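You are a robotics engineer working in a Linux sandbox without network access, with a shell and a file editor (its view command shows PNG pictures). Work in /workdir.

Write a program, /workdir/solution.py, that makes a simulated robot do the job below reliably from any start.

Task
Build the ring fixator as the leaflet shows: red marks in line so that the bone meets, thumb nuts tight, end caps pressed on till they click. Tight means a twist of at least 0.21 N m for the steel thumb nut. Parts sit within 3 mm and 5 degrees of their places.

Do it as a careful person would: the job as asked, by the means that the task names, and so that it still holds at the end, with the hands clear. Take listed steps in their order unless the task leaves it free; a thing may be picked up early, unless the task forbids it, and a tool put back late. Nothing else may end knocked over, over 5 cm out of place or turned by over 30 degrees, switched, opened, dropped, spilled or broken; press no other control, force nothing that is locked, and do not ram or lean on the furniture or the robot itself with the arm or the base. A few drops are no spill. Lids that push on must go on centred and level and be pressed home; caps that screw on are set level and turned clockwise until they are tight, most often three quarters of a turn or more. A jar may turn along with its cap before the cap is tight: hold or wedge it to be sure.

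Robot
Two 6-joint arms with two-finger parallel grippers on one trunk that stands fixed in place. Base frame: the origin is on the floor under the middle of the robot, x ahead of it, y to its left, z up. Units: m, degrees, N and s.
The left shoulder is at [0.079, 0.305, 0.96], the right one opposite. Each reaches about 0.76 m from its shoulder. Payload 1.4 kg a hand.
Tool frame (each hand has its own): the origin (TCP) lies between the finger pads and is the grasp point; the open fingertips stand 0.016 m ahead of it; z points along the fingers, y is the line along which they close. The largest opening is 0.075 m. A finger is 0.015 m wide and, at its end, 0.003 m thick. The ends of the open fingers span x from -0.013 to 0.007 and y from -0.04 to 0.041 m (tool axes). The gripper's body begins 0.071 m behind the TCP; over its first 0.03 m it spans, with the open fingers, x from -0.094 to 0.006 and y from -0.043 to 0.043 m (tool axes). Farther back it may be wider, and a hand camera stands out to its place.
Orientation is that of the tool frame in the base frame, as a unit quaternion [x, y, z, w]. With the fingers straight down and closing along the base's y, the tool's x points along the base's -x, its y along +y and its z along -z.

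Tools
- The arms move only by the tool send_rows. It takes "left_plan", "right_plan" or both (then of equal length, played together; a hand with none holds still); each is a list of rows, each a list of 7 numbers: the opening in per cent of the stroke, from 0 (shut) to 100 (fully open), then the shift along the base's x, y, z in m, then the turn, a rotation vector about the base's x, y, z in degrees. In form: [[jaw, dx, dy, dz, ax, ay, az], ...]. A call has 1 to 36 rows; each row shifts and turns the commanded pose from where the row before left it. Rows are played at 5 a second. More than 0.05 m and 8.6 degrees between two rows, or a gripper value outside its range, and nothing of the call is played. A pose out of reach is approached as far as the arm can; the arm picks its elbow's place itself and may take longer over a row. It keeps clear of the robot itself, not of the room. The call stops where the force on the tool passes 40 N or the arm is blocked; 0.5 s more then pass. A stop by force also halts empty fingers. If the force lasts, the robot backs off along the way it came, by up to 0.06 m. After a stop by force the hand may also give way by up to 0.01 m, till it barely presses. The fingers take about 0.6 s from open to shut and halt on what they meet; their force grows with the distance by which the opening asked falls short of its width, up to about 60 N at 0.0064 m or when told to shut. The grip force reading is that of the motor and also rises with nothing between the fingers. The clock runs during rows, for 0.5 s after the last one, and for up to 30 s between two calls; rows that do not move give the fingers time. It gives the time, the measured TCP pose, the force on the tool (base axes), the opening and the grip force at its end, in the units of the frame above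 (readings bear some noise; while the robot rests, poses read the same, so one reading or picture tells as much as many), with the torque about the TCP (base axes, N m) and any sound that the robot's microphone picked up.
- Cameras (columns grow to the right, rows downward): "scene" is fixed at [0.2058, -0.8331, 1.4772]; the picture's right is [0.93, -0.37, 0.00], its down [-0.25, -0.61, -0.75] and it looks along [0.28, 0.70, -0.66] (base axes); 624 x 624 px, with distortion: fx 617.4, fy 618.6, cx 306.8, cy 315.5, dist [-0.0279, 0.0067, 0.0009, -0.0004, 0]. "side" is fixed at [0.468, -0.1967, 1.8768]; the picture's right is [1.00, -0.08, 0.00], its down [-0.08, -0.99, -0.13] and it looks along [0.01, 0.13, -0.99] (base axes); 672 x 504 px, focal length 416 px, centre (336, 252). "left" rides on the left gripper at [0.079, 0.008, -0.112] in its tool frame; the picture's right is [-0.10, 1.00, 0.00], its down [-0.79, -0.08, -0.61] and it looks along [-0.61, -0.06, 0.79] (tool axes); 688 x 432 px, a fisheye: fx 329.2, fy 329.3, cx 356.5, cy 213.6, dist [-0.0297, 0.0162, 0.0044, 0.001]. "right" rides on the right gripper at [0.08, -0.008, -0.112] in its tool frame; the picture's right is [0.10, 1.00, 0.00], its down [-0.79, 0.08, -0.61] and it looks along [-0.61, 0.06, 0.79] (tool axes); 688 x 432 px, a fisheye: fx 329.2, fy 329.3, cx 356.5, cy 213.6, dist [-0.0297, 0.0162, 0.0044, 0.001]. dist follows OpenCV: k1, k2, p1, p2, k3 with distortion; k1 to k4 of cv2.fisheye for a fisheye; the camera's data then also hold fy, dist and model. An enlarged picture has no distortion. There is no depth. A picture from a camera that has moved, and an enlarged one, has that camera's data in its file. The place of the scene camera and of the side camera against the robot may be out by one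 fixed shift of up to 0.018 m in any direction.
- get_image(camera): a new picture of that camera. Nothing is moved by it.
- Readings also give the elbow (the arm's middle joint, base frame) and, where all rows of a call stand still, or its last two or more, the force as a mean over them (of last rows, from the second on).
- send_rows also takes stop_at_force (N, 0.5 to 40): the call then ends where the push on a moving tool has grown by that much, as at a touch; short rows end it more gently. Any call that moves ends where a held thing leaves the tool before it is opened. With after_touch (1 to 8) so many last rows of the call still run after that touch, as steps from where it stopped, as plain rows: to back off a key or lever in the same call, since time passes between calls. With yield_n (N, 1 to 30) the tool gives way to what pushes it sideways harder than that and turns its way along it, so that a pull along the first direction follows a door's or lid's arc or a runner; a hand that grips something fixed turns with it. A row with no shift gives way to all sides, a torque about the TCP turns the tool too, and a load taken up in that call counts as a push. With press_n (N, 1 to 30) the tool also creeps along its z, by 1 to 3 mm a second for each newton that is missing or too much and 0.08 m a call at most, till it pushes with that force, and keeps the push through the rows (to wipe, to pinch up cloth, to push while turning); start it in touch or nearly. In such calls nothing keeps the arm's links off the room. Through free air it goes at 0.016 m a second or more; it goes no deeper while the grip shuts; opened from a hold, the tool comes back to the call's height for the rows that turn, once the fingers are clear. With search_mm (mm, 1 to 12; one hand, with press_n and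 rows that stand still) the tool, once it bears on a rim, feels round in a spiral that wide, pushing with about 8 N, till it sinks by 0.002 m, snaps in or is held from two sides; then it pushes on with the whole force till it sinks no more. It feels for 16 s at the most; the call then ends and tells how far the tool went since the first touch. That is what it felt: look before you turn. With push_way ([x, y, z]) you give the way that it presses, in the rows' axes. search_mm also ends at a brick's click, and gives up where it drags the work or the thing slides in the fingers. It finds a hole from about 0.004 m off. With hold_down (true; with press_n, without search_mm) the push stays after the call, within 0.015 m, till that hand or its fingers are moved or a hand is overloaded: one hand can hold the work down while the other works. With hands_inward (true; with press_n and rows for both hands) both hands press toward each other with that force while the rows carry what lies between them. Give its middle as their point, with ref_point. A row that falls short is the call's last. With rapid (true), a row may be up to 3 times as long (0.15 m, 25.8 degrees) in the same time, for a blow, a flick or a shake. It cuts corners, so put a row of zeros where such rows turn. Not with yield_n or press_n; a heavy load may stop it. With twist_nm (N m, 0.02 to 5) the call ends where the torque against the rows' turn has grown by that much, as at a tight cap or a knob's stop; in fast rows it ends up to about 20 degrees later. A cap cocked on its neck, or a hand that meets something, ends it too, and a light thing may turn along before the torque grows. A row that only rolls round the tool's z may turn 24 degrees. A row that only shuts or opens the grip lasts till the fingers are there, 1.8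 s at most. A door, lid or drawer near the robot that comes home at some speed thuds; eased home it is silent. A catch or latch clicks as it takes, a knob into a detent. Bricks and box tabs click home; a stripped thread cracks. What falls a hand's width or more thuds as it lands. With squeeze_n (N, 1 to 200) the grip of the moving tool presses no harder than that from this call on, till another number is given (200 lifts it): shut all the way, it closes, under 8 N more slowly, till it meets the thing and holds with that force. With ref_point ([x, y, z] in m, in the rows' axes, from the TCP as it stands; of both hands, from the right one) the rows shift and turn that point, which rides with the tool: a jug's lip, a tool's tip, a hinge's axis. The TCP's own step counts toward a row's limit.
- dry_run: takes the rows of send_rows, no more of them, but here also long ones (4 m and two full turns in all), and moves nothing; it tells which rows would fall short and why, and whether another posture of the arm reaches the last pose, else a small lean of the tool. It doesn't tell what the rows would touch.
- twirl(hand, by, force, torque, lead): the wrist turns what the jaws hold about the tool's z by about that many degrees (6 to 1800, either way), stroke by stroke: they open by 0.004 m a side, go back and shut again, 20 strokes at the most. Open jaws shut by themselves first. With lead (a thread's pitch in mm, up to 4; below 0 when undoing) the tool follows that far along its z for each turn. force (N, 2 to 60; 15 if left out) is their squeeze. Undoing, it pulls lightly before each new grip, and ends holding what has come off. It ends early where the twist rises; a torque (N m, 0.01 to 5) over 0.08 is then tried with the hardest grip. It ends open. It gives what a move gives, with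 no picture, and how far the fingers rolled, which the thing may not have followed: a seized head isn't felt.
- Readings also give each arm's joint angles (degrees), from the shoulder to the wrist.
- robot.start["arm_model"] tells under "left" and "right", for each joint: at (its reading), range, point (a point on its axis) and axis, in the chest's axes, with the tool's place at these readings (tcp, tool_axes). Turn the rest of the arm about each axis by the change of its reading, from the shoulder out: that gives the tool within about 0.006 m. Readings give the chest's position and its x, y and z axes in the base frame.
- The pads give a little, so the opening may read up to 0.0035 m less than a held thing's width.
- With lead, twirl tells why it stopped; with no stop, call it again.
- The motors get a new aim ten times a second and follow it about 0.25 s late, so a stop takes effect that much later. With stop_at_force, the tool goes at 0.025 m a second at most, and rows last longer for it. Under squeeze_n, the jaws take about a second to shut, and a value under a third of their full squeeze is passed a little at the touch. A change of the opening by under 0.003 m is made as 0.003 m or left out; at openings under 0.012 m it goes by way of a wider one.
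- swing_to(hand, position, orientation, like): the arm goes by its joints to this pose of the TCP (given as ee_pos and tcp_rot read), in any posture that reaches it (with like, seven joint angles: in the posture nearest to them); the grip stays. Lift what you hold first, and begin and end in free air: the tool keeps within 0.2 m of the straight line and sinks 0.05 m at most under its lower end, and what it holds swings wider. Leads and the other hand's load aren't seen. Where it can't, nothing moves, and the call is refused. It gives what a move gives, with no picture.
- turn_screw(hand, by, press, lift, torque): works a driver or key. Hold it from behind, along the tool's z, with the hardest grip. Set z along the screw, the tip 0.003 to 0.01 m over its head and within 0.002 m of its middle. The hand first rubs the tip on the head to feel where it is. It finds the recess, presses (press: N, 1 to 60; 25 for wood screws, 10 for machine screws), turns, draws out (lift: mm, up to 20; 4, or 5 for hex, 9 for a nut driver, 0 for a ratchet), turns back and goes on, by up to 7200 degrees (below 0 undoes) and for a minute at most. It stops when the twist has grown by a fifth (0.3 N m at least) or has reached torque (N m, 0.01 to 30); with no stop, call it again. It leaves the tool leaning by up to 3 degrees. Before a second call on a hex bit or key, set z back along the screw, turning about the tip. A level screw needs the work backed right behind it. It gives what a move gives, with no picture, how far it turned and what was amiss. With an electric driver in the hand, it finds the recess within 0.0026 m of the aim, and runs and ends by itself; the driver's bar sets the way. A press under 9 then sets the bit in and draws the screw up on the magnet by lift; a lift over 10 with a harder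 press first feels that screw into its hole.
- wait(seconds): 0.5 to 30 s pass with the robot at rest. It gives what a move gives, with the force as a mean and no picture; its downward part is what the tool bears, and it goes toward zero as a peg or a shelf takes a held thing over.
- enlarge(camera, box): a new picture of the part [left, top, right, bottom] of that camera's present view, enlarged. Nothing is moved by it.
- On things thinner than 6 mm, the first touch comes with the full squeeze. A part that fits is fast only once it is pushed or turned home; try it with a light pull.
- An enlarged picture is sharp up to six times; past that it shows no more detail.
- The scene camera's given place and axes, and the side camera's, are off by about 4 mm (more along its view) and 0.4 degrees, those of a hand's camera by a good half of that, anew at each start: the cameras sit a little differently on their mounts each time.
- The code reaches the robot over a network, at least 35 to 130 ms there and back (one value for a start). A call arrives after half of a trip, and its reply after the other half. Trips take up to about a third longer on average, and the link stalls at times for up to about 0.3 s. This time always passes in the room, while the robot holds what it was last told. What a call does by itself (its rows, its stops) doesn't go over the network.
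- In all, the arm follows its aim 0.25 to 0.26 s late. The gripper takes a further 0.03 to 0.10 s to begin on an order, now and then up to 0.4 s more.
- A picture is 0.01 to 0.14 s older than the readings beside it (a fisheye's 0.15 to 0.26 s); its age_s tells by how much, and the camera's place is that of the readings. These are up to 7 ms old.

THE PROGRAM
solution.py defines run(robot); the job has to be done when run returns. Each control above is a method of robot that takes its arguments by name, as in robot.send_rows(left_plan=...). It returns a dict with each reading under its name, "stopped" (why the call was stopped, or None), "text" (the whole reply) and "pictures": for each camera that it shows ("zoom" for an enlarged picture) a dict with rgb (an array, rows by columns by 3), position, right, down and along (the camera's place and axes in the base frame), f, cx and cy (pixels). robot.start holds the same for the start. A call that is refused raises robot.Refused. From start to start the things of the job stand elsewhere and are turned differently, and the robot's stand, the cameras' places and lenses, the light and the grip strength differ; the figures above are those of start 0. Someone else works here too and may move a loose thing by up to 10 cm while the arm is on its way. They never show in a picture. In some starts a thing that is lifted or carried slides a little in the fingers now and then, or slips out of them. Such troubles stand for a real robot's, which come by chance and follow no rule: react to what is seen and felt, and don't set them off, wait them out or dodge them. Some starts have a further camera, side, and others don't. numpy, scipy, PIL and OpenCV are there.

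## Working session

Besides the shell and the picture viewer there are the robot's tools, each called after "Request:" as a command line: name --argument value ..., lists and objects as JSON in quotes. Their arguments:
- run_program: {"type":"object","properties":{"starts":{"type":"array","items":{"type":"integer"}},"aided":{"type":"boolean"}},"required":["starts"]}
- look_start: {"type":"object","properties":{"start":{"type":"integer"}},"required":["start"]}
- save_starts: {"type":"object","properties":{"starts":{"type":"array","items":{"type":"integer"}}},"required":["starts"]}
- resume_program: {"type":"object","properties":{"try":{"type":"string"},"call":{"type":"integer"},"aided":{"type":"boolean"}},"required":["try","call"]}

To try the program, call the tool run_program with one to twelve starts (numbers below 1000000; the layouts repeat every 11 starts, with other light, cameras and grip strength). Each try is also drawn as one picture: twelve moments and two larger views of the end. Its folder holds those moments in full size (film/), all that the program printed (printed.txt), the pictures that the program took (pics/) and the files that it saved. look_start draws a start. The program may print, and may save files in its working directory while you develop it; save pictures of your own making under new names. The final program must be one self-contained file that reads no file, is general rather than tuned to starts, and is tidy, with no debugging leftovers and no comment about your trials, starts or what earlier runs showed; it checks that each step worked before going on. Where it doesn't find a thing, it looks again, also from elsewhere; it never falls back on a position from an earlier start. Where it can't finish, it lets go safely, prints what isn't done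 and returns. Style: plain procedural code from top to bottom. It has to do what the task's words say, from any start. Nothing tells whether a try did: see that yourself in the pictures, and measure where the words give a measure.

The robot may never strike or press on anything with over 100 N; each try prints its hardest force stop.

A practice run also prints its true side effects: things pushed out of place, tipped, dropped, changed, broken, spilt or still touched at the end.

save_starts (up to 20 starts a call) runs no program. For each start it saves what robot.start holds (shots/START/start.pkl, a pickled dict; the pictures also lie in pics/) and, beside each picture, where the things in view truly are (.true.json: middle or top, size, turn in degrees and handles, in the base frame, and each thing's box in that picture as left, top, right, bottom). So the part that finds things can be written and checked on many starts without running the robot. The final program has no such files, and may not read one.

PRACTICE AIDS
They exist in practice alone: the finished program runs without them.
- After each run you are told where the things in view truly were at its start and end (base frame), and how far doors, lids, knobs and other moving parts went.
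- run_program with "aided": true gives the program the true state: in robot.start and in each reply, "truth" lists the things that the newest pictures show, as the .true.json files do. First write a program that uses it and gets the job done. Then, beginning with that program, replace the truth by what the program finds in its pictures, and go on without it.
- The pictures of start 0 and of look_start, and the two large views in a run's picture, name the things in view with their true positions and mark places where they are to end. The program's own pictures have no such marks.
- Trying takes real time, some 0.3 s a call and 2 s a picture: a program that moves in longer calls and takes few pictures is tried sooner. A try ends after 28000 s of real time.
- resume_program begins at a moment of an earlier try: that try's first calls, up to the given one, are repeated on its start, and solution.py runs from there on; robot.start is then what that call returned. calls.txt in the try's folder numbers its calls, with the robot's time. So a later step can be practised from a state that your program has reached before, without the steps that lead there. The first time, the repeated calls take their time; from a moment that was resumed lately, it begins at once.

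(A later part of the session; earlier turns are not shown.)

```bash
cd /workdir; cat src/70_handle.py; cat src/00_head.py; cat build.py; cat dbg.py
```

```text
# ---------------------------------------------------------------- picking up

def blocks_of(kind, T):
    """A part as convex blocks, a little larger than it is."""
    part = PARTS[kind]
    if 'ring' not in kind:
        return [outline_of(T, part['r'] + 0.002, -0.001, part['height'])]
    cuts = [[polar(r, a, z) for r in (0.0485, 0.072) for z in (-0.0005, RING_T + 0.0005)] for a in np.arange(25) * np.pi / 12]
    return [apply(T, a + b) for a, b in zip(cuts, cuts[1:])] + [outline_of(T, part['width'] / 2 + 0.002, -part['hang'], part['height'])]


def picture_of(job, arm, kind, T, margin):
    part = PARTS[kind]
    return photo(job, arm, outline_of(T, part['r'] + margin, -margin, part['height'] + margin))


def is_hidden(job, thing, eye):
    """Whether other things stand between the eye and most of this part."""
    points, blocked = obstacles(job, thing), []
    for p in apply(thing['pose'], np.linspace(0, UP * PARTS[thing['kind']]['height'], 5)):
        along = (points - p)[:, :2] @ (eye - p)[:2] / ((eye - p)[:2] ** 2).sum()
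        off = points - p - along[:, None] * (eye - p)
        blocked.append(((along > 0) & (along < 1) & (np.hypot(*off[:, :2].T) < 0.004) & (off[:, 2] > 0)).any())
    return np.mean(blocked) > 0.5


def locate(job, arm, thing, margin):
    """Measures a part's pose anew, if it is within margin of where it was last seen and nothing hides it."""
    kind, T = thing['kind'], thing['pose']
    pic = picture_of(job, arm, kind, T, margin)
    T, share = match(pic, kind, [T], pic['f'] * margin / np.linalg.norm(T[:3, 3] - pic['pose'][:3, 3]), 0.005)
    if share >= (0.6 if is_upright(T) else 0.5) and colour_share(pic, kind, T) >= (0.5 if share < 0.85 else 0.2):
        thing.update(pose=T, share=1.0)
    elif not is_hidden(job, thing, pic['pose'][:3, 3]):
        raise Unseen('the %s is not where it was' % kind)


def check_hold(job, arm):
    """Measures how the part sits in the fingers, in which it may have slid or turned."""
    kind, held = arm['load']['kind'], arm['held']
    pic = picture_of(job, arm, kind, tool(arm) @ held, 0.009)
    pic['covered'][:] = 0
    cover(pic, [apply(pic['tool'], b) for b in gripper_blocks(arm['opening'] - 0.003)[:-1]])
    best, (rolls, enough) = (None, 0.55), (range(-9, 10, 3), 0.8) if 'ring' in kind else ([0], 0.88)
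    for pitch, roll in sorted(itertools.product(range(-16, 17, 4), rolls), key=np.linalg.norm):
        T = pic['tool'] @ upright(GRIP_POINT) @ twist([0, 0, 0, 0, pitch * DEG, roll * DEG]) @ upright(-GRIP_POINT) @ held
        T, _ = slide(pic, T, part_edges(kind), int(pic['f'] * 0.09), (0.98, 0.99, 1, 1.01, 1.02))
        T, share = fit_part(pic, kind, T, [0.002] * 3 + [0.03, 0.03, free_turn(kind, 0.05)], (8, 8, 5, 3, 2, 2))
        best = max(best, (T, share - 0.004 * np.hypot(pitch, roll)), key=lambda found: found[1])
        if share > enough:
            break
    if best[0] is None:
        raise Unseen('the %s does not show in the fingers' % kind)
    arm['held'] = inv(pic['tool']) @ best[0]


def check_room(job, way, known):
    """Sees whether the hand can still get at a part that has turned out not to be at its known pose."""
    thing = way['thing']
    kind, part, T = thing['kind'], PARTS[thing['kind']], thing['pose']
    T = shifted(T, UP * max(0, job['table'] - outline_of(T, part['r'], 0, part['height'])[:, 2].min()))
    if np.linalg.norm(untwist(inv(known) @ T)[:5] * [1, 1, 1, 0.05, 0.05]) > 0.007:
        costs = gripping_costs(job, way['arm'], kind, lowered(T, way['lower']), way['tilt'], obstacles(job, thing))
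        if costs[np.abs(HEADINGS - way['pick']) < (4 if is_plumb(known) else 20) * DEG].min() == np.inf:
            thing.update(pose=T, measured=True)
            raise Mishap('the %s has been shifted' % kind)


def grasp(job, way, gape=GAPE):
    """Takes hold of a part, after a look from above it and another from between the fingers."""
    def target():
        return grip_on(kind, lowered(thing['pose'], way['lower']), way['pick'], way['tilt'])

    arm, thing, kind = way['arm'], way['thing'], way['thing']['kind']
    part, job['site'] = PARTS[kind], thing['pose']
    arm['jaw'] = part['width'] + gape + 0.006
    travel(job, arm, shifted(target(), UP * 0.04))
    locate(job, arm, thing, 0.018)
    check_room(job, way, job['site'])
    arm['jaw'] = part['width'] + gape
    straddle(job, arm, target())
    known = thing['pose']
    with contextlib.suppress(Unseen):
        locate(job, arm, thing, 0.005)
    check_room(job, way, known)
    if np.linalg.norm(apply(tool(arm), GRIP_POINT) - apply(target(), GRIP_POINT)) > 0.0018:
        settle(job, arm, target(), 0.001, 0.001)
    held = inv(tool(arm)) @ thing['pose']
    held[1, 3] -= apply(held, UP * (part['grip'] - way['lower']))[1]
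    set_jaw(job, arm, 0, 1, squeeze_n=200)
    if abs(arm['opening'] + 0.0017 - part['width']) > 0.005:
        raise Mishap('the fingers did not close on the %s' % kind)
    arm.update(held=held, load=thing, heard='')


def pick_up(job, way):
    arm, thing = way['arm'], way['thing']
    thing['pose'] = way['start']
    grasp(job, way)
    note_place(job, thing)
    glide(job, arm, shifted(tool(arm), UP * (0.025 + PARTS[thing['kind']]['hang'])), 0.012, rest=0)


def held_at(arm, T, heading):
    """The pose T for the held part; any but a ring is spun about its own axis to give the hand that heading."""
    if 'ring' in arm['load']['kind']:
        return T
    wanted, given = polar(1, heading + np.pi / 2) @ T[:3, :3], arm['held'][1, :3]
    return T @ upright([0, 0, 0], np.arctan2(wanted[1], wanted[0]) - np.arctan2(given[1], given[0]))


def let_go(job, arm, width):
    """Eases the hand's push, opens and goes up."""
    T = tool(arm)
    glide(job, arm, T, rest=0)
    arm.update(held=None, load=None)
    set_jaw(job, arm, width, 4)
    rise = max(0.01, job['table'] + ROD_TOP + 0.025 - T[2, 3]) if apart(T, job['base']) < 0.1 else 0.03
    glide(job, arm, shifted(T, UP * rise), 0.015, rest=0)


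# ---------------------------------------------------------------- putting on the rods

def rods_edges(job):
    """The model of what still shows of the rods."""
    tops = [max([BASE_RING_Z] + [PARTS[t['kind']]['seat'] + (RING_T if t['rod'] is None else PARTS[t['kind']]['height'])
                                for t in job['things'] if t['placed'] and t['rod'] in (None, rod)]) for rod in range(3)]
    return combined([lambda eye, p=p, top=top: rod_edges(eye, p, top) for p, top in zip(RODS, tops) if top < ROD_TOP - 0.005], bone_of(job))


def bone_of(job):
    """Radius and top of the bone as far as it is built."""
    rings = [PARTS[t['kind']] for t in job['things'] if t['placed'] and t['rod'] is None]
    return max([(0.012, BASE_RING_Z + 0.012)] + [(part['width'] / 2, part['seat'] + part['height']) for part in rings])


def frame_edges(job):
    """The model of the fixator's top storey: the last ring, what sits on it, and the rods."""
    placed = [t for t in job['things'] if t['placed']]
    floor = max([BASE_RING_Z - RING_T] + [PARTS[t['kind']]['seat'] for t in placed if t['rod'] is None])
    models = [raised(ring_edges, UP * floor), rods_edges(job)]
    for t in placed:
        if PARTS[t['kind']]['seat'] > floor and t['kind'] != 'thumb nut':
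            models.append(raised(part_edges(t['kind']), RODS[t['rod']] + UP * PARTS[t['kind']]['seat']))
    return combined(models, bone_of(job))


def sight_frame(job, pic):
    """The fixator's pose as this picture has it, or None."""
    frame, spread = frame_edges(job), [0.003] * 3 + [0.002] * 3
    starts = job['base'], slide(pic, job['base'], frame, 30, (0.99, 1, 1.01))[0]
    T, share = max((fit(pic, T, frame, spread, (8, 5, 3, 2)) for T in starts), key=lambda found: found[1])
    T, _ = fit(pic, T, rods_edges(job), [0.0005] * 3 + [0.002] * 3, (3, 2, 2))
    return T if share > 0.5 else None


def line_up(job, way, rod):
    """Brings the held part just over the tip of its rod; gives the part's pose for when it is level with that tip."""
    arm, kind = way['arm'], way['thing']['kind']
    place = UP * ROD_TOP + (0 if rod is None else RODS[rod])
    mouth = held_at(arm, job['base'] @ upright(place), way['place'])
    on_base = inv(job['base']) @ mouth
    above = shifted(mouth, UP * 0.014) @ inv(arm['held'])
    if apart(tool(arm), above) > 0.02:
        travel(job, arm, above)
    else:
        glide(job, arm, above, rest=2)
    check_hold(job, arm)
    for _ in range(4):
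        settle(job, arm, shifted(mouth, UP * 0.004) @ inv(arm['held']), 0.0008, 0.002, 3)
        with contextlib.suppress(Unseen):
            check_hold(job, arm)
        pic = photo(job, arm, apply(job['base'], np.vstack([RODS + UP * z for z in (0.13, ROD_TOP)])), 20)
        cover(pic, blocks_of(kind, pic['tool'] @ arm['held']))
        seen = sight_frame(job, pic)
        mouth = mouth if seen is None else seen @ on_base
        off = inv(mouth) @ tool(arm) @ arm['held']
        miss = np.hypot(*off[:2, 3]) + (rod is None) * 0.06 * abs(yaw_of(off))
        if miss < 0.0009:
            break
    if miss > 0.004:
        raise Mishap('the %s cannot be brought over its place' % kind)
    return mouth


def depth_on(arm, mouth):
    """Where the held part is, seen from the rod's tip."""
    return (tool(arm) @ arm['held'])[:3, 3] - mouth[:3, 3]


def push_down(arm, mouth, d, force, sideways=0):
    return command(arm, shifted(mouth, d) @ inv(arm['held']), sideways - UP * force)


def find_hole(job, arm, mouth):
    """Presses the part lightly on the tip and, if need be, rubs it to and fro there until it sinks; tells whether it is on."""
    play(job, arm, [push_down(arm, mouth, UP * z, f) for z, f in ((0.002, 0), (0, 0), (-0.001, 0.6), (-0.001, 1.2), (-0.001, 1.8), (-0.001, 1.8))])
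    d, rub = depth_on(arm, mouth), 0.5
    for k in range(16):
        if d[2] < -0.004 or np.hypot(*d[:2]) > 0.006:
            break
        goal = polar(0.0015 + 0.0001 * k, 0.76 * np.pi * k, d[2] - 0.001)
        toward = unit((goal - d) * [1, 1, 0])
        play(job, arm, [push_down(arm, mouth, d + s * (goal - d), 2.5, s * rub * toward) for s in (0.33, 0.67, 1, 1)])
        d = depth_on(arm, mouth)
        rub = np.clip(rub + 400 * (goal - d) @ toward, 0, 5)
    return d[2] < -0.004 and np.hypot(*d[:2]) < 0.006


def slide_down(job, arm, mouth, depth):
    """Guides the part down its rod, step by step as it follows, and harder where it sticks."""
    line, stalls = depth_on(arm, mouth) * [1, 1, 0], 0
    while stalls < 3:
        z = depth_on(arm, mouth)[2]
        if z < 0.001 - depth:
            break
        step = min(0.016, depth + z)
        play(job, arm, [push_down(arm, mouth, line + UP * (z - k * step), 0.6 + stalls) for k in (0.25, 0.5, 0.75, 1)])
        stalls = stalls + 1 if z - depth_on(arm, mouth)[2] < 0.25 * step else 0


def put_on(job, way, rod):
    """Threads the held part on its rod, takes it down as far as the hand can go, and lets go once it is surely on."""
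    arm, kind = way['arm'], way['thing']['kind']
    part = PARTS[kind]
    depth = ROD_TOP - part['seat'] - way['drop'] - part.get('rest', 0)
    for _ in range(4):
        mouth = line_up(job, way, rod)
        if find_hole(job, arm, mouth):
            slide_down(job, arm, mouth, depth)
            d = depth_on(arm, mouth)
            if -d[2] > min(depth - 0.004, 0.025) and np.hypot(*d[:2]) < 0.008:
                if kind == 'end cap':
                    way['thing']['fast'] = press_cap(job, arm, mouth)
                let_go(job, arm, part['width'] + EASE)
                return
        glide(job, arm, shifted(tool(arm), UP * (0.012 - depth_on(arm, mouth)[2])), 0.008, rest=0)
    raise Mishap('the %s does not go on' % kind)


def height_on_rod(job, arm, kind, rod):
    """How far over its seat a part of this kind is on the rod, as the hand's camera shows it just now, or None."""
    part, edges = PARTS[kind], part_edges(kind)
    pic = photo(job, arm, outline_of(job['base'], 0.07, max(part['seat'] - 0.045, 0.02), ROD_TOP + 0.006), 10)
    seen = sight_frame(job, pic)
    seat = (job['base'] if seen is None else seen) @ inv(job['base']) @ seat_of(job, kind, rod)
    if rod is not None:
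        pic = picture_of(job, arm, kind, seat, 0.012) if part['height'] < 0.02 else pic
    starts = [T for z in np.arange(0, ROD_TOP - part['seat'], 0.001) for T in variants(kind, shifted(seat, UP * z))]
    start = max(starts, key=lambda T: agreement(pic, T, edges))
    T, share = fit(pic, start, edges, [0.0004, 0.0004, 0.002, 0.005, 0.005, free_turn(kind, 0.03)], (5, 3, 2, 2))
    return T[2, 3] - seat[2, 3] if share > 0.55 and colour_share(pic, kind, T) > 0.5 else None


def inspect(job, arm, kind, rod, heading):
    """Looks, from several sides if need be, how far over its seat the part is on the rod; None if it is not there."""
    target, heights = apply(seat_of(job, kind, rod), UP * PARTS[kind]['height'] / 2), []
    for aside, steep in ((0, 32), (35, 40), (-35, 40), (70, 30), (-70, 30)):
        if look_at(job, arm, target, heading + aside * DEG, steep, 0.24):
            z = height_on_rod(job, arm, kind, rod)
            heights += [] if z is None else [z]
            if heights and (heights[-1] < PARTS[kind].get('rest', 0) + 0.002 or len(heights) > 1):
                break
    return min(heights, default=None)


# ---------------------------------------------------------------- end caps and thumb nuts

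def has_clicked(arm):
    return any(sound in arm['heard'] for sound in ('snap', 'click'))


def bears_pull(job, arm, mouth):
    """Tells whether the held cap stays down under a light pull, and takes it back if it does not."""
    d = depth_on(arm, mouth)
    for pull in (1, 2, 3, 4):
        play(job, arm, [push_down(arm, mouth, d, -pull)] * 2)
        if depth_on(arm, mouth)[2] - d[2] > 0.003:
            slide_down(job, arm, mouth, -d[2])
            return False
    play(job, arm, [push_down(arm, mouth, d, 0)] * 2)
    return True


def press_cap(job, arm, mouth):
    """Presses the held cap down, harder and harder, until it clicks; tells whether it is fast, by a pull if no click was heard."""
    force = 2
    while force < 29 and not has_clicked(arm):
        z = depth_on(arm, mouth)[2]
        play(job, arm, [push_down(arm, mouth, UP * z, force + more) for more in (1.5, 3, 3)])
        force += 3
    z = depth_on(arm, mouth)[2]
    play(job, arm, [push_down(arm, mouth, UP * z, f) for f in np.linspace(force, 0, 8)])
    return has_clicked(arm) or bears_pull(job, arm, mouth)


def widest_swing(job, nut, rod):
    """The arm, its tilt and the first and last heading for the longest stroke round this nut."""
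    p, points, best = apply(seat_of(job, 'thumb nut', rod), UP * NUT_GRIP), obstacles(job, nut), (0,)
    for arm, tilt in itertools.product(job['arms'].values(), TILTS):
        free = lowest_grip(job, p, tilt, PARTS['thumb nut']['width'] + GAPE, points) <= p[2]
        free &= reach(job, arm, p, p + UP * 0.045, tilt) > 9 * DEG
        ends = np.flatnonzero(np.diff(np.r_[0, free & (np.abs(HEADINGS) < 125 * DEG), 0])).reshape(-1, 2)
< truncated lines 306-342 >
....pi / (first - last)) + 6):
        set_jaw(job, arm, 0, 1, squeeze_n=200 if bears else 50)
        if abs(arm['opening'] + 0.0015 - part['width']) > 0.004:
            raise Mishap('the fingers did not close on the thumb nut')
        heading, twists = stroke(job, arm, p, tilt, first, last, bears)
        peaks.append(max(np.median(twists[i:i + 3]) for i in range(len(twists) - 2)))
        if peaks[-1] >= AIM_NM or min(peaks[-3:]) >= TIGHT_NM:
            nut['fast'] = True
            let_go(job, arm, part['width'] + GAPE)
            return
        bears = max(peaks[-1], twists[-1]) > SEATED_NM
        arm['jaw'] = part['width'] + GAPE
        swing(job, arm, p, tilt, heading, heading, rest=2)
        p[2] = max(p[2] - PITCH * (first - last) / (2 * np.pi), lowest)
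        swing(job, arm, p, tilt, heading, first, rest=1)
    raise Mishap('the thumb nut does not get tight')
"""Builds the ring fixator: spacers, rings, collars, thumb nuts and end caps, in the leaflet's order."""
import contextlib
import itertools

import cv2
import numpy as np
from scipy.optimize import least_squares, lsq_linear
from scipy.spatial import ConvexHull
from scipy.spatial.transform import Rotation

DEG = np.pi / 180
UP = np.array([0.0, 0.0, 1.0])

# The arms' build (m, radians).
SHOULDER_OUT, UPPER_ARM, FOREARM, WRIST_LINK = 0.0203, 0.264, 0.252, 0.074
ELBOW_STRAIGHT = 13.65 * DEG
WRIST_TO_TCP = np.array([0.044, 0.0, 0.1664])
JOINT_RANGE = np.array([[-140, -85, 22, -87, -87, -117], [140, 115, 172, 87, 87, 117]]) * DEG
STIFFNESS = np.array([80.0, 80, 80, 10, 10, 10])
TRIM_LIMIT = np.array([0.6, 1.2, 1.5, 2.5, 1.5, 1.5]) * DEG
STROKE = OPEN = 0.075
GRIP_POINT = np.array([0.0, 0.0, 0.009])
# The arm's column and the beam under it, from the shoulder; balls (middle and radius) round the camera, gripper and wrist.
COLUMN_R, BEAM_FRONT, BEAM_TOP = 0.085, 0.12, -0.085
HAND_BALLS = np.array([[0.088, 0, -0.123, 0.03], [-0.07, 0.04, -0.07, 0.03], [-0.07, -0.04, -0.07, 0.03], [-0.044, 0, -0.17, 0.04]])
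# Balls round the motor that stands out from the wrist: how far out they are, and their radius.
MOTOR_OUT, MOTOR_R = np.array([0, 0.035, 0.07]), 0.045
# Cuts through a finger: z, x of its slanted edge and thickness, in the tool's axes.
FINGER_CUTS = ((0.016, -0.007, 0.0025), (0.0, -0.0205, 0.005), (-0.012, -0.031, 0.007), (-0.024, -0.041, 0.0125),
               (-0.035, -0.05, 0.017), (-0.045, -0.067, 0.021), (-0.058, -0.095, 0.028))
# What is to be expected of the readings' errors: joint offsets, joint give per N m, the arm's footing, the camera's, and
# the slack in the first joint.
ERROR_MEAN = np.r_[np.zeros(6), np.array([0, 0.03, 0.11, 0.25, 0.3, 0.25]) * DEG, np.zeros(12), 0.11 * DEG]
ERROR_SPREAD = np.r_[np.array([0.5, 0.5, 0.6, 2.5, 1.5, 2.5]) * DEG, np.array([0.01, 0.04, 0.06, 0.15, 0.3, 0.3]) * DEG,
                     np.full(3, 0.01), np.full(3, 0.003), np.full(3, 0.0025), np.full(3, 0.0045), 0.04 * DEG]

# The fixator. Its own axes: origin under the middle of the base plate, the red mark toward -x.
TABLE_GUESS = 0.74
ROD_TOP, ROD_R, THREAD_Z, BASE_RING_Z, RING_T, TRAY_T, STAND_TOP = 0.173, 0.00295, 0.1395, 0.028, 0.006, 0.008, 0.0435
PEG_R, PEG_TOP = 0.003, 0.012
TOOTH = 15 * DEG
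RODS = np.array([[0.06, 0, 0], [-0.03, 0.05196, 0], [-0.03, -0.05196, 0]])
# Parts in the leaflet's order. A part's origin is under its middle, a ring's under the middle of its plate.
# seat: the origin's height on the fixator; grip: height and width at which it is held; hang: how far it reaches below its
# origin; care: how much is made of guiding it right down to its seat; rest: how far short of that it stops when it is only laid on.
PARTS = {
    'short spacer': dict(colour='green', r=0.008, bore=0.00435, height=0.040, seat=0.028, grip=0.032, width=0.016, hang=0, care=60),
    'blue ring': dict(colour='blue', r=0.07, height=0.035, seat=0.068, grip=0.027, width=0.024, hang=0.028, care=400, weight=0.9,
                      bolts=(30, 90, 210, 270)),
    'long spacer': dict(colour='dark', r=0.008, bore=0.00435, height=0.055, seat=0.074, grip=0.047, width=0.016, hang=0, care=60),
    'gold ring': dict(colour='gold', r=0.07, height=0.041, seat=0.129, grip=0.028, width=0.036, hang=0.033, care=400, weight=1.0,
                      bolts=(90, 150, 270, 330)),
    'collar': dict(colour='pale', r=0.0085, bore=0.00435, height=0.009, seat=0.135, grip=0.0105, width=0.017, hang=0, care=100),
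    'thumb nut': dict(colour='pale', r=0.014, bore=0.00316, height=0.015, seat=0.144, grip=0.013, width=0.028, hang=0, care=1e5,
                      rest=0.006),
    'end cap': dict(colour='orange', r=0.007, bore=0, height=0.016, seat=0.163, grip=0.0135, width=0.014, hang=0, care=1e5, rest=0.001),
}
# Parts that are alike at both ends, and small parts that are not.
TUBES, ONE_WAY = ('short spacer', 'long spacer', 'collar'), ('thumb nut', 'end cap')
NUT_GRIP, PITCH = 0.009, 0.001
# Twists (N m) as they read, joint friction included: a thumb nut has come to its seat; it is tight if it bears that much
# stroke after stroke; it is aimed for.
SEATED_NM, TIGHT_NM, AIM_NM = 0.11, 0.25, 0.33
# Places (x, y) at which to look for the base.
BASE_LOOKS = ((0.52, 0.04), (0.5, 0.25), (0.42, 0.12), (0.52, -0.2), (0.64, 0.0), (0.42, -0.08), (0.42, 0.34))
# Looks at the base: heading off the arm's own, steepness, distance, angle below the fingers, roll (degrees and m).
CALIBRATION_VIEWS = ((0, 52, 0.33, 14, 0), (30, 48, 0.28, 12, 25), (55, 45, 0.27, 16, -15), (25, 28, 0.31, 20, -20),
                     (0, 22, 0.33, 20, 0), (-25, 28, 0.31, 20, 20), (-55, 45, 0.27, 16, 15), (-30, 48, 0.28, 12, -25),
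                     (0, 62, 0.29, 10, 0), (0, 35, 0.42, 14, 0))
# Looks for the parts: heading off the arm's own, steepness, and the places (x, and y to either side of the base).
TILES = ((0.42, 0.2), (0.6, 0.2), (0.42, 0.4), (0.6, 0.4))
FAR_TILES = ((0.3, 0.06), (0.26, 0.3), (0.32, 0.56), (0.52, 0.58), (0.72, 0.1), (0.74, 0.32))
SURVEY_ROUNDS = ((0, 55, TILES), (35, 55, TILES), (0, 60, FAR_TILES), (-30, 68, TILES + FAR_TILES))
CLOSE_LOOKS = ((0, 62), (40, 52), (-40, 56), (15, 75))
# Places on the table at which a part may be put down for a while, if they turn out to be bare, and where to look for more.
FRONT_STRIP = tuple((0.38, y) for y in np.arange(-0.36, 0.37, 0.18))
SPOTS = tuple(itertools.product(np.arange(0.28, 0.57, 0.04), np.arange(-0.48, 0.49, 0.04)))


class Mishap(Exception):
    """A step went wrong, but may be tried again."""


class Unseen(Mishap):
    """A part does not show where it should."""


class Unfinished(Exception):
    """The job cannot go on."""
import glob,sys
def source(extra=(), skip=()):
    fs=[f for f in sorted(glob.glob('/workdir/src/[0-9]*.py')) if not any(s in f for s in skip)]
    return ''.join(open(f).read() for f in fs)+''.join('\n\n'+open('/workdir/'+e).read() for e in extra)
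if __name__=='__main__':
    open('/workdir/solution.py','w').write(source(sys.argv[1:]))
import pickle, time, copy, traceback, sys, os
from PIL import Image
np.set_printoptions(precision=4, suppress=True, linewidth=200)
DBG = dict(n=0, log=[], clock=0, fits=[], job=None, depth=0, save='all')
class Spy:
    def __init__(s, robot): s._r = robot; s.start = robot.start; s.Refused = robot.Refused
    def __getattr__(s, name):
        f = getattr(s._r, name)
        def call(**kw):
            r = f(**kw); DBG['n'] += 1; DBG['clock'] = r.get('clock', DBG['clock'])
            DBG['log'].append((DBG['n'], name, kw, {k: v for k, v in r.items() if k not in ('pictures',)}))
            if 'truth' in r: DBG['truth'] = r['truth']
            if r.get('stopped'): say('STOPPED: %s' % r['stopped'])
            for l in r.get('text', '').split('\n'):
                if l.split(':')[0] not in r and l.strip() and 'joints allow' not in l and name not in ('get_image', 'enlarge'): say('TEXT ' + l[:200])
            for k in r:
                if 'sound' in k or 'heard' in k or 'reach' in k: say('%s: %s' % (k.upper(), r[k]))
            return r
        return call
TRACE = open('trace.txt', 'w')
def say(*a): print('[%d %.0fs]' % (DBG['n'], DBG['clock']), *a, file=TRACE, flush=True)
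def slim(job):
    j = {k: v for k, v in job.items() if k != 'robot'}; j = copy.deepcopy(j)
    for a in j['arms'].values(): a['lens'] = dict(a['lens'], rgb=np.zeros((432, 688, 0), np.uint8))
    return j
def keep(pic, tag, job=None, **extra):
    ok, jpg = cv2.imencode('.png', pic['rgb'], [cv2.IMWRITE_PNG_COMPRESSION, 3])
    pickle.dump((dict({k: v for k, v in pic.items() if k not in ('soft', 'field', 'rgb', 'covered')}, png=jpg, cov=cv2.imencode('.png', pic['covered'])[1]), slim(job) if job else None, extra), open('p_%s.pkl' % tag, 'wb'))
def checkpoint(job, tag):
    pickle.dump((DBG['n'], slim(job)), open('ck_%s.pkl' % tag, 'wb')); say('checkpoint', tag)
def save_log(): pickle.dump(DBG['log'], open('log.pkl', 'wb'))
def restore(robot, f):
    n, job = pickle.load(open(f, 'rb')); job['robot'] = Spy(robot); DBG['n'] = n; DBG['job'] = job
    for a in job['arms'].values(): a['lens'] = dict(a['lens'], rgb=np.zeros((432, 688, 3), np.uint8))
    return job
def mm(v): return (np.asarray(v) * 1000).round(1)
def pp(T): x = untwist(T); return '%s mm %s deg' % (mm(x[:3]), (x[3:] / DEG).round(1))
def st(arm): return 'F %s Tq %s op %.1f' % (arm['force'], arm['torque'], arm['opening'] * 1000)
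def hook(name, before=None, after=None):
    f = globals()[name]
    def g(*a, **k):
        state = before(*a, **k) if before else None
        try: r = f(*a, **k)
        except (Mishap, Unfinished) as e:
            if not getattr(e, 'told', 0): say('!! %s in %s: %s' % (type(e).__name__, name, e)); e.told = 1
            if after and name in ('locate', 'check_hold'): after(None, state, *a, **k)
            raise
        if after: after(r, state, *a, **k)
        return r
    globals()[name] = g
def fresh(*a, **k): DBG['fits'] = []
def shot(tag, fits=None, **extra):
    fits = DBG['fits'] if fits is None else fits
    if not fits: return 0
    pic, T, edges, share = max(fits, key=lambda f: f[3])
    X, uv, n = image_edges(pic, inv(pic['pose']) @ T, edges)
    keep(pic, '%04d_%s' % (DBG['n'], tag), DBG['job'], T=T, uv=uv, share=share, **extra)
    return round(float(share), 2)
hook('fit', after=lambda r, s, pic, T, edges, *a, **k: DBG['fits'].append((pic, r[0], edges, r[1])))
hook('new_job', after=lambda r, s, robot: DBG.update(job=r))
hook('learn_errors', after=lambda r, s, job, arm, sightings, known: arm.update(sightings=sightings))
def cal_after(r, s, job, arm):
    rows = np.array([untwist(inv(true_pose(dict(arm, slack=sl), read)) @ job['base'] @ inv(C) @ inv(mount(arm))) for read, sl, C in arm['sightings']])
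    x = arm['errors']; DBG['fits'] = []
    say('calibrated', arm['hand'], len(rows), 'rms', (rows.std(0) * ([1000] * 3 + [57.3] * 3)).round(2), 'off', (x[:6] / DEG).round(1), 'base', job['base'][:3, 3], round(yaw_of(job['base']) / DEG, 2))
hook('calibrate', after=cal_after)
hook('spot', after=lambda r, s, job, pic, c, half: (fresh(), keep(pic, '%04d_spot' % DBG['n'], job, centre=c), say('spot', c, [(t['kind'], round(float(t['share']), 2)) for t in r])))
hook('survey', after=lambda r, s, job, near: say('surveyed', all_known(job), [(t['kind'], t['pose'][:3, 3].round(3).tolist()) for t in job['things'] if not t['placed']]))
hook('locate', lambda job, arm, thing, m: (fresh(), thing['pose'])[1],
     lambda r, s, job, arm, thing, m: say(' locate', shot('locate', kind=thing['kind']), mm(thing['pose'][:3, 3] - s[:3, 3]), 'colour %.2f' % (colour_share(DBG['fits'][-1][0], thing['kind'], DBG['fits'][-1][1]) if DBG['fits'] else -1)))
hook('check_hold', lambda job, arm: (fresh(), arm['held'])[1], lambda r, s, job, arm: say(' hold', shot('hold'), pp(inv(s) @ arm['held']), 'op', mm(arm['opening'])))
def frame_after(r, s, job, pic):
    say(' frame', shot('frame', DBG['fits'][:2]), None if r is None else mm(apply(r, UP * ROD_TOP) - apply(job['base'], UP * ROD_TOP))); fresh()
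hook('sight_frame', fresh, frame_after)
hook('height_on_rod', None, lambda r, s, job, arm, kind, rod: say(' height', shot('height', DBG['fits'][-1:]), None if r is None else mm(r), 'colour %.2f' % colour_share(DBG['fits'][-1][0], kind, DBG['fits'][-1][1])))
hook('pick_up', lambda job, w: say('pick', w['thing']['kind'], w['arm']['hand'], w['thing']['pose'][:3, 3], 'tilt/pick/place/drop/cost', np.round([w['tilt'] / DEG, w['pick'] / DEG, w.get('place', 0) / DEG, w.get('drop', 0) * 1000, w.get('cost', 0)])),
     lambda r, s, job, w: say(' picked', st(w['arm'])))
hook('settle', after=lambda r, s, job, arm, T, *a: r or say(' unsettled', mm(T[:3, 3] - tool(arm)[:3, 3]), (arm['trim'] / DEG).round(2)))
hook('line_up', after=lambda r, s, job, way, rod: say(' lined up', pp(inv(r) @ tool(way['arm']) @ way['arm']['held'])))
hook('find_hole', lambda *a: DBG['n'], lambda r, s, job, arm, mouth: say(' hole', r, 'rubs', DBG['n'] - s - 1, mm(depth_on(arm, mouth))))
hook('slide_down', after=lambda r, s, job, arm, mouth, depth: say(' slid', mm(depth_on(arm, mouth)), 'of', mm(depth), st(arm)))
hook('press_cap', lambda *a: DBG['n'], lambda r, s, job, arm, mouth: say(' cap', r, 'force', 2 + 3 * (DBG['n'] - s - 1), mm(depth_on(arm, mouth)), st(arm)))
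hook('widest_swing', after=lambda r, s, *a: say(' swing', r[0]['hand'], np.round(np.array(r[1:]) / DEG)))
def swing_after(r, s, job, arm, p, tilt, first, last, push=0, rest=0):
    if push: DBG.setdefault('tw', []).append(float(arm['torque'][2]))
    elif DBG.get('tw'): say('  twists', DBG.pop('tw'))
hook('swing', after=swing_after)
hook('tighten', after=lambda r, s, *a: say('  last twists', DBG.pop('tw', None)))
for name in ('press_home', 'set_down', 'put_aside', 'look_again', 'empty_hands', 'recover'): hook(name, lambda *a, name=name: say('>>', name))
def way_text(w): return 'None' if not w else '%s %s lean %.0f tilt %.0f pick %.0f place %.0f drop %.0f cost %.1f goal %s lean %.0f' % (w['thing']['kind'], w['arm']['hand'], lean_of(w['start'])[0] / DEG, w['tilt'] / DEG, w['pick'] / DEG, w['place'] / DEG, w['drop'] * 1000, w['cost'], w['goal'][:3, 3].round(3), lean_of(w['goal'])[0] / DEG)
for name in ('way_to_stand', 'way_to_clear'): hook(name, None, lambda r, s, *a, name=name: say('>>', name, way_text(r)))
hook('play'); hook('grasp'); hook('put_on'); hook('bring'); hook('find_way')
hook('install', lambda job, kind, rod: (checkpoint(job, '%s%s' % (kind.replace(' ', '_'), '' if rod is None else rod)), save_log()))
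main = run
def run(robot):
    pickle.dump(robot.start, open('start.pkl', 'wb'))
    try: main(Spy(robot))
    except Exception: traceback.print_exc(file=TRACE); traceback.print_exc()
    print('calls', DBG['n'], 'clock', DBG['clock']); TRACE.flush()
    save_log()
def go_on(robot, ck):
    job = restore(robot, ck)
    steps = [(kind, rod) for kind in PARTS for rod in ([None] if 'ring' in kind else range(3))][sum(t['placed'] for t in job['things']):]
    return job, steps
```

Request:
run_program --starts '[114,105,106,107,108,109,110,111]'

```text
start 114: the program ran to its end; ended at 1776 s after 1149 calls; force stops 0; side effects: none; picture: runs/041_start114/film.png
truly, at the start (base frame, m): fixator base middle [0.533, 0.0, 0.826], turned -90.0 degrees; blue fixator ring middle [0.657, 0.206, 0.788], turned -5.0 degrees; gold fixator ring middle [0.652, -0.21, 0.786], turned -166.0 degrees; long spacer middle [0.37, 0.297, 0.775], turned -111.0 degrees; short spacer middle [0.389, 0.348, 0.768], turned -111.0 degrees; steel collar middle [0.405, -0.37, 0.752], turned -86.0 degrees; long spacer middle [0.421, 0.277, 0.775], turned -111.0 degrees; short spacer middle [0.441, 0.328, 0.768], turned -111.0 degrees; steel collar middle [0.459, -0.367, 0.752], turned -86.0 degrees; long spacer middle [0.473, 0.257, 0.775], turned -111.0 degrees; short spacer middle [0.492, 0.309, 0.768], turned -111.0 degrees; steel collar middle [0.514, -0.363, 0.752], turned -86.0 degrees; steel thumb nut middle [0.408, -0.42, 0.755], turned -86.0 degrees; end cap middle [0.411, -0.47, 0.756], turned -86.0 degrees; steel thumb nut middle [0.463, -0.416, 0.755], turned -86.0 degrees; end cap middle [0.466, -0.466, 0.756], turned -86.0 degrees
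truly, at the end (base frame, m): fixator base middle [0.533, 0.0, 0.826], turned -90.0 degrees; blue fixator ring middle [0.534, 0.0, 0.816], turned -90.0 degrees; gold fixator ring middle [0.534, 0.0, 0.875], turned -90.0 degrees; long spacer middle [0.502, -0.052, 0.841], turned -78.0 degrees; short spacer middle [0.503, 0.051, 0.788], turned 147.0 degrees; steel collar middle [0.503, -0.052, 0.879], turned 10.0 degrees; long spacer middle [0.502, 0.052, 0.841], turned -65.0 degrees; short spacer middle [0.503, -0.052, 0.788], turned -68.0 degrees; steel collar middle [0.503, 0.052, 0.879], turned 29.0 degrees; long spacer middle [0.593, -0.001, 0.841], turned -71.0 degrees; short spacer middle [0.592, -0.001, 0.788], turned -69.0 degrees; steel collar middle [0.593, 0.0, 0.879], turned 21.0 degrees; steel thumb nut middle [0.503, 0.052, 0.891], turned 3.0 degrees; end cap middle [0.503, -0.052, 0.911], turned 28.0 degrees; steel thumb nut middle [0.503, -0.052, 0.891], turned -6.0 degrees; end cap middle [0.593, 0.0, 0.911], turned 34.0 degrees
The fixator is built.
calls 1149 clock 1775.5

start 105: the program ran to its end; ended at 1385 s after 798 calls; force stops 0; side effects: none; picture: runs/041_start105/film.png
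truly, at the start (base frame, m): fixator base middle [0.483, 0.25, 0.826], turned -90.0 degrees; blue fixator ring middle [0.504, 0.447, 0.788], turned -9.0 degrees; gold fixator ring middle [0.525, 0.068, 0.786], turned -176.0 degrees; long spacer middle [0.512, 0.584, 0.775], turned -81.0 degrees; short spacer middle [0.503, 0.638, 0.768], turned -81.0 degrees; steel collar middle [0.414, -0.101, 0.752], turned -122.0 degrees; long spacer middle [0.566, 0.593, 0.775], turned -81.0 degrees; short spacer middle [0.557, 0.647, 0.768], turned -81.0 degrees; steel collar middle [0.461, -0.13, 0.752], turned -122.0 degrees; long spacer middle [0.621, 0.602, 0.775], turned -81.0 degrees; short spacer middle [0.612, 0.656, 0.768], turned -81.0 degrees; steel collar middle [0.508, -0.159, 0.752], turned -122.0 degrees; steel thumb nut middle [0.388, -0.143, 0.755], turned -122.0 degrees; end cap middle [0.361, -0.185, 0.756], turned -122.0 degrees; steel thumb nut middle [0.435, -0.172, 0.755], turned -122.0 degrees; end cap middle [0.408, -0.215, 0.756], turned -122.0 degrees
truly, at the end (base frame, m): fixator base middle [0.483, 0.25, 0.826], turned -90.0 degrees; blue fixator ring middle [0.483, 0.25, 0.816], turned -90.0 degrees; gold fixator ring middle [0.483, 0.249, 0.875], turned -90.0 degrees; long spacer middle [0.543, 0.25, 0.841], turned -70.0 degrees; short spacer middle [0.543, 0.25, 0.788], turned -110.0 degrees; steel collar middle [0.543, 0.25, 0.879], turned -50.0 degrees; long spacer middle [0.454, 0.302, 0.841], turned -79.0 degrees; short spacer middle [0.453, 0.302, 0.788], turned -71.0 degrees; steel collar middle [0.454, 0.302, 0.879], turned -30.0 degrees; long spacer middle [0.453, 0.198, 0.841], turned -169.0 degrees; short spacer middle [0.454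, 0.198, 0.788], turned -158.0 degrees; steel collar middle [0.453, 0.198, 0.879], turned -110.0 degrees; steel thumb nut middle [0.543, 0.25, 0.891], turned -90.0 degrees; end cap middle [0.361, -0.185, 0.756], turned -122.0 degrees; steel thumb nut middle [0.453, 0.302, 0.891], turned -84.0 degrees; end cap middle [0.408, -0.215, 0.756], turned -122.0 degrees
Stopped: the thumb nut does not go home. Not done: thumb nut, thumb nut, end cap, end cap, end cap.
calls 798 clock 1384.9

start 106: the program ran to its end; ended at 2031 s after 1255 calls; force stops 0; side effects: none; picture: runs/041_start106/film.png
truly, at the start (base frame, m): fixator base middle [0.483, -0.05, 0.826], turned -90.0 degrees; blue fixator ring middle [0.531, 0.146, 0.788], turned -6.0 degrees; gold fixator ring middle [0.464, -0.254, 0.786], turned -178.0 degrees; long spacer middle [0.471, 0.331, 0.775], turned -98.0 degrees; short spacer middle [0.478, 0.386, 0.768], turned -98.0 degrees; steel collar middle [0.501, -0.403, 0.752], turned -81.0 degrees; long spacer middle [0.525, 0.324, 0.775], turned -98.0 degrees; short spacer middle [0.533, 0.378, 0.768], turned -98.0 degrees; steel collar middle [0.555, -0.394, 0.752], turned -81.0 degrees; long spacer middle [0.58, 0.316, 0.775], turned -98.0 degrees; short spacer middle [0.587, 0.371, 0.768], turned -98.0 degrees; steel collar middle [0.61, -0.386, 0.752], turned -81.0 degrees; steel thumb nut middle [0.509, -0.452, 0.755], turned -81.0 degrees; end cap middle [0.517, -0.502, 0.756], turned -81.0 degrees; steel thumb nut middle [0.563, -0.444, 0.755], turned -81.0 degrees; end cap middle [0.571, -0.493, 0.756], turned -81.0 degrees
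truly, at the end (base frame, m): fixator base middle [0.483, -0.05, 0.826], turned -90.0 degrees; blue fixator ring middle [0.483, -0.05, 0.816], turned -90.0 degrees; gold fixator ring middle [0.484, -0.049, 0.875], turned -91.0 degrees; long spacer middle [0.453, -0.102, 0.841], turned -82.0 degrees; short spacer middle [0.543, -0.05, 0.788], turned -91.0 degrees; steel collar middle [0.542, -0.051, 0.879], turned 33.0 degrees; long spacer middle [0.453, 0.002, 0.841], turned -88.0 degrees; short spacer middle [0.454, 0.002, 0.788], turned 167.0 degrees; steel collar middle [0.453, 0.002, 0.879], turned 16.0 degrees; long spacer middle [0.543, -0.051, 0.841], turned -69.0 degrees; short spacer middle [0.452, -0.102, 0.788], turned -94.0 degrees; steel collar middle [0.452, -0.102, 0.879], turned -14.0 degrees; steel thumb nut middle [0.453, -0.102, 0.891], turned 1.0 degrees; end cap middle [0.543, -0.05, 0.911], turned 40.0 degrees; steel thumb nut middle [0.453, 0.002, 0.891], turned -6.0 degrees; end cap middle [0.453, 0.002, 0.911], turned 24.0 degrees
The fixator is built.
calls 1255 clock 2031.5

start 107: the program ran to its end; ended at 2215 s after 891 calls; force stops 0; side effects: none; picture: runs/041_start107/film.png
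truly, at the start (base frame, m): fixator base middle [0.533, 0.1, 0.826], turned -90.0 degrees; blue fixator ring middle [0.548, 0.3, 0.788], turned -35.0 degrees; gold fixator ring middle [0.593, -0.094, 0.786], turned -165.0 degrees; long spacer middle [0.507, 0.459, 0.775], turned -94.0 degrees; short spacer middle [0.511, 0.513, 0.768], turned -94.0 degrees; steel collar middle [0.463, -0.239, 0.752], turned -111.0 degrees; long spacer middle [0.562, 0.454, 0.775], turned -94.0 degrees; short spacer middle [0.566, 0.509, 0.768], turned -94.0 degrees; steel collar middle [0.514, -0.259, 0.752], turned -111.0 degrees; long spacer middle [0.617, 0.45, 0.775], turned -94.0 degrees; short spacer middle [0.621, 0.505, 0.768], turned -94.0 degrees; steel collar middle [0.566, -0.279, 0.752], turned -111.0 degrees; steel thumb nut middle [0.445, -0.286, 0.755], turned -111.0 degrees; end cap middle [0.427, -0.333, 0.756], turned -111.0 degrees; steel thumb nut middle [0.496, -0.306, 0.755], turned -111.0 degrees; end cap middle [0.478, -0.352, 0.756], turned -111.0 degrees
truly, at the end (base frame, m): fixator base middle [0.533, 0.1, 0.826], turned -90.0 degrees; blue fixator ring middle [0.533, 0.099, 0.816], turned -90.0 degrees; gold fixator ring middle [0.534, 0.099, 0.875], turned -90.0 degrees; long spacer middle [0.503, 0.152, 0.841], turned -94.0 degrees; short spacer middle [0.503, 0.048, 0.788], turned -103.0 degrees; steel collar middle [0.697, -0.058, 0.748], turned 42.0 degrees; long spacer middle [0.593, 0.099, 0.841], turned -69.0 degrees; short spacer middle [0.503, 0.152, 0.788], turned -120.0 degrees; steel collar middle [0.592, 0.1, 0.879], turned 94.0 degrees; long spacer middle [0.503, 0.047, 0.841], turned -130.0 degrees; short spacer middle [0.593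, 0.1, 0.788], turned -115.0 degrees; steel collar middle [0.502, 0.152, 0.879], turned -10.0 degrees; steel thumb nut middle [0.445, -0.286, 0.755], turned -111.0 degrees; end cap middle [0.427, -0.333, 0.756], turned -111.0 degrees; steel thumb nut middle [0.496, -0.306, 0.755], turned -111.0 degrees; end cap middle [0.478, -0.352, 0.756], turned -111.0 degrees
Stopped: no collar could be put on. Not done: collar, thumb nut, thumb nut, thumb nut, end cap, end cap, end cap.
calls 891 clock 2215.4

start 108: the program ran to its end; ended at 2024 s after 1234 calls; force stops 0; side effects: none; picture: runs/041_start108/film.png
truly, at the start (base frame, m): fixator base middle [0.533, 0.0, 0.826], turned -90.0 degrees; blue fixator ring middle [0.548, 0.2, 0.788], turned -35.0 degrees; gold fixator ring middle [0.529, -0.235, 0.786], turned -165.0 degrees; long spacer middle [0.46, 0.368, 0.775], turned -93.0 degrees; short spacer middle [0.463, 0.423, 0.768], turned -93.0 degrees; steel collar middle [0.498, -0.377, 0.752], turned -83.0 degrees; long spacer middle [0.514, 0.365, 0.775], turned -93.0 degrees; short spacer middle [0.517, 0.42, 0.768], turned -93.0 degrees; steel collar middle [0.552, -0.371, 0.752], turned -83.0 degrees; long spacer middle [0.569, 0.362, 0.775], turned -93.0 degrees; short spacer middle [0.572, 0.417, 0.768], turned -93.0 degrees; steel collar middle [0.607, -0.364, 0.752], turned -83.0 degrees; steel thumb nut middle [0.503, -0.427, 0.755], turned -83.0 degrees; end cap middle [0.509, -0.477, 0.756], turned -83.0 degrees; steel thumb nut middle [0.558, -0.42, 0.755], turned -83.0 degrees; end cap middle [0.564, -0.47, 0.756], turned -83.0 degrees
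truly, at the end (base frame, m): fixator base middle [0.533, 0.0, 0.826], turned -90.0 degrees; blue fixator ring middle [0.533, 0.0, 0.816], turned -90.0 degrees; gold fixator ring middle [0.532, 0.0, 0.875], turned -90.0 degrees; long spacer middle [0.503, -0.052, 0.841], turned -73.0 degrees; short spacer middle [0.503, 0.051, 0.788], turned -93.0 degrees; steel collar middle [0.502, -0.052, 0.879], turned 24.0 degrees; long spacer middle [0.503, 0.051, 0.841], turned -65.0 degrees; short spacer middle [0.502, -0.052, 0.788], turned -83.0 degrees; steel collar middle [0.593, 0.0, 0.879], turned -8.0 degrees; long spacer middle [0.593, -0.001, 0.841], turned -61.0 degrees; short spacer middle [0.593, 0.0, 0.788], turned -57.0 degrees; steel collar middle [0.503, 0.052, 0.879], turned 16.0 degrees; steel thumb nut middle [0.593, 0.0, 0.891], turned -21.0 degrees; end cap middle [0.503, -0.052, 0.911], turned -12.0 degrees; steel thumb nut middle [0.503, -0.052, 0.891], turned -40.0 degrees; end cap middle [0.503, 0.052, 0.911], turned 32.0 degrees
The fixator is built.
calls 1234 clock 2023.9

start 109: the program ran to its end; ended at 1917 s after 1127 calls; force stops 0; side effects: none; picture: runs/041_start109/film.png
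truly, at the start (base frame, m): fixator base middle [0.533, 0.2, 0.826], turned -90.0 degrees; blue fixator ring middle [0.446, 0.397, 0.788], turned -70.0 degrees; gold fixator ring middle [0.522, 0.011, 0.786], turned -169.0 degrees; long spacer middle [0.424, 0.578, 0.775], turned -85.0 degrees; short spacer middle [0.419, 0.633, 0.768], turned -85.0 degrees; steel collar middle [0.46, -0.152, 0.752], turned -83.0 degrees; long spacer middle [0.479, 0.583, 0.775], turned -85.0 degrees; short spacer middle [0.474, 0.638, 0.768], turned -85.0 degrees; steel collar middle [0.515, -0.145, 0.752], turned -83.0 degrees; long spacer middle [0.533, 0.588, 0.775], turned -85.0 degrees; short spacer middle [0.529, 0.642, 0.768], turned -85.0 degrees; steel collar middle [0.569, -0.138, 0.752], turned -83.0 degrees; steel thumb nut middle [0.466, -0.201, 0.755], turned -83.0 degrees; end cap middle [0.472, -0.251, 0.756], turned -83.0 degrees; steel thumb nut middle [0.521, -0.194, 0.755], turned -83.0 degrees; end cap middle [0.527, -0.244, 0.756], turned -83.0 degrees
truly, at the end (base frame, m): fixator base middle [0.533, 0.2, 0.826], turned -90.0 degrees; blue fixator ring middle [0.533, 0.2, 0.816], turned -90.0 degrees; gold fixator ring middle [0.533, 0.199, 0.875], turned -90.0 degrees; long spacer middle [0.503, 0.147, 0.841], turned 172.0 degrees; short spacer middle [0.503, 0.147, 0.788], turned 178.0 degrees; steel collar middle [0.592, 0.199, 0.879], turned -46.0 degrees; long spacer middle [0.593, 0.199, 0.841], turned -124.0 degrees; short spacer middle [0.592, 0.2, 0.788], turned -125.0 degrees; steel collar middle [0.503, 0.252, 0.879], turned 28.0 degrees; long spacer middle [0.502, 0.252, 0.841], turned -105.0 degrees; short spacer middle [0.503, 0.251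, 0.788], turned -145.0 degrees; steel collar middle [0.502, 0.148, 0.879], turned -18.0 degrees; steel thumb nut middle [0.593, 0.199, 0.891], turned -113.0 degrees; end cap middle [0.593, 0.199, 0.911], turned -87.0 degrees; steel thumb nut middle [0.503, 0.252, 0.891], turned -46.0 degrees; end cap middle [0.503, 0.252, 0.911], turned 89.0 degrees
The fixator is built.
calls 1127 clock 1917.4

start 110: the program ran to its end; ended at 2159 s after 1298 calls; force stops 0; side effects: none; picture: runs/041_start110/film.png
truly, at the start (base frame, m): fixator base middle [0.533, -0.1, 0.826], turned -90.0 degrees; blue fixator ring middle [0.548, 0.1, 0.788], turned -35.0 degrees; gold fixator ring middle [0.484, -0.293, 0.786], turned -177.0 degrees; long spacer middle [0.448, 0.313, 0.775], turned -118.0 degrees; short spacer middle [0.473, 0.361, 0.768], turned -118.0 degrees; steel collar middle [0.488, -0.435, 0.752], turned -102.0 degrees; long spacer middle [0.496, 0.287, 0.775], turned -118.0 degrees; short spacer middle [0.522, 0.335, 0.768], turned -118.0 degrees; steel collar middle [0.542, -0.446, 0.752], turned -102.0 degrees; long spacer middle [0.545, 0.261, 0.775], turned -118.0 degrees; short spacer middle [0.57, 0.31, 0.768], turned -118.0 degrees; steel collar middle [0.596, -0.457, 0.752], turned -102.0 degrees; steel thumb nut middle [0.478, -0.484, 0.755], turned -102.0 degrees; end cap middle [0.468, -0.533, 0.756], turned -102.0 degrees; steel thumb nut middle [0.532, -0.495, 0.755], turned -102.0 degrees; end cap middle [0.522, -0.544, 0.756], turned -102.0 degrees
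truly, at the end (base frame, m): fixator base middle [0.533, -0.1, 0.826], turned -90.0 degrees; blue fixator ring middle [0.533, -0.099, 0.816], turned -90.0 degrees; gold fixator ring middle [0.532, -0.1, 0.875], turned -90.0 degrees; long spacer middle [0.503, -0.153, 0.841], turned 147.0 degrees; short spacer middle [0.502, -0.152, 0.788], turned -123.0 degrees; steel collar middle [0.593, -0.1, 0.879], turned 1.0 degrees; long spacer middle [0.592, -0.1, 0.841], turned -106.0 degrees; short spacer middle [0.593, -0.101, 0.788], turned -89.0 degrees; steel collar middle [0.503, -0.152, 0.879], turned -96.0 degrees; long spacer middle [0.503, -0.048, 0.841], turned -92.0 degrees; short spacer middle [0.503, -0.049, 0.788], turned -109.0 degrees; steel collar middle [0.502, -0.048, 0.879], turned -6.0 degrees; steel thumb nut middle [0.503, -0.152, 0.891], turned 50.0 degrees; end cap middle [0.593, -0.1, 0.911], turned 17.0 degrees; steel thumb nut middle [0.503, -0.048, 0.891], turned -50.0 degrees; end cap middle [0.503, -0.152, 0.911], turned 23.0 degrees
The fixator is built.
calls 1298 clock 2159.0

start 111: the program ran to its end; ended at 1854 s after 1020 calls; force stops 0; side effects: none; picture: runs/041_start111/film.png
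truly, at the start (base frame, m): fixator base middle [0.433, 0.2, 0.826], turned -90.0 degrees; blue fixator ring middle [0.449, 0.4, 0.788], turned -35.0 degrees; gold fixator ring middle [0.555, -0.011, 0.786], turned -161.0 degrees; long spacer middle [0.472, 0.578, 0.775], turned -94.0 degrees; short spacer middle [0.476, 0.632, 0.768], turned -94.0 degrees; steel collar middle [0.281, -0.145, 0.752], turned -89.0 degrees; long spacer middle [0.527, 0.574, 0.775], turned -94.0 degrees; short spacer middle [0.531, 0.628, 0.768], turned -94.0 degrees; steel collar middle [0.336, -0.144, 0.752], turned -89.0 degrees; long spacer middle [0.582, 0.57, 0.775], turned -94.0 degrees; short spacer middle [0.586, 0.624, 0.768], turned -94.0 degrees; steel collar middle [0.391, -0.143, 0.752], turned -89.0 degrees; steel thumb nut middle [0.282, -0.195, 0.755], turned -89.0 degrees; end cap middle [0.283, -0.245, 0.756], turned -89.0 degrees; steel thumb nut middle [0.337, -0.194, 0.755], turned -89.0 degrees; end cap middle [0.337, -0.244, 0.756], turned -89.0 degrees
truly, at the end (base frame, m): fixator base middle [0.433, 0.2, 0.826], turned -90.0 degrees; blue fixator ring middle [0.433, 0.2, 0.816], turned -90.0 degrees; gold fixator ring middle [0.433, 0.199, 0.875], turned -90.0 degrees; long spacer middle [0.493, 0.199, 0.841], turned -153.0 degrees; short spacer middle [0.493, 0.199, 0.788], turned -131.0 degrees; steel collar middle [0.403, 0.252, 0.879], turned -69.0 degrees; long spacer middle [0.403, 0.252, 0.841], turned -135.0 degrees; short spacer middle [0.404, 0.252, 0.788], turned -172.0 degrees; steel collar middle [0.492, 0.2, 0.879], turned -41.0 degrees; long spacer middle [0.403, 0.147, 0.841], turned -177.0 degrees; short spacer middle [0.402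, 0.148, 0.788], turned 166.0 degrees; steel collar middle [0.402, 0.148, 0.879], turned -66.0 degrees; steel thumb nut middle [0.403, 0.148, 0.891], turned -106.0 degrees; end cap middle [0.403, 0.252, 0.911], turned -72.0 degrees; steel thumb nut middle [0.493, 0.2, 0.891], turned -92.0 degrees; end cap middle [0.493, 0.2, 0.911], turned -75.0 degrees
The fixator is built.
calls 1020 clock 1853.6
```

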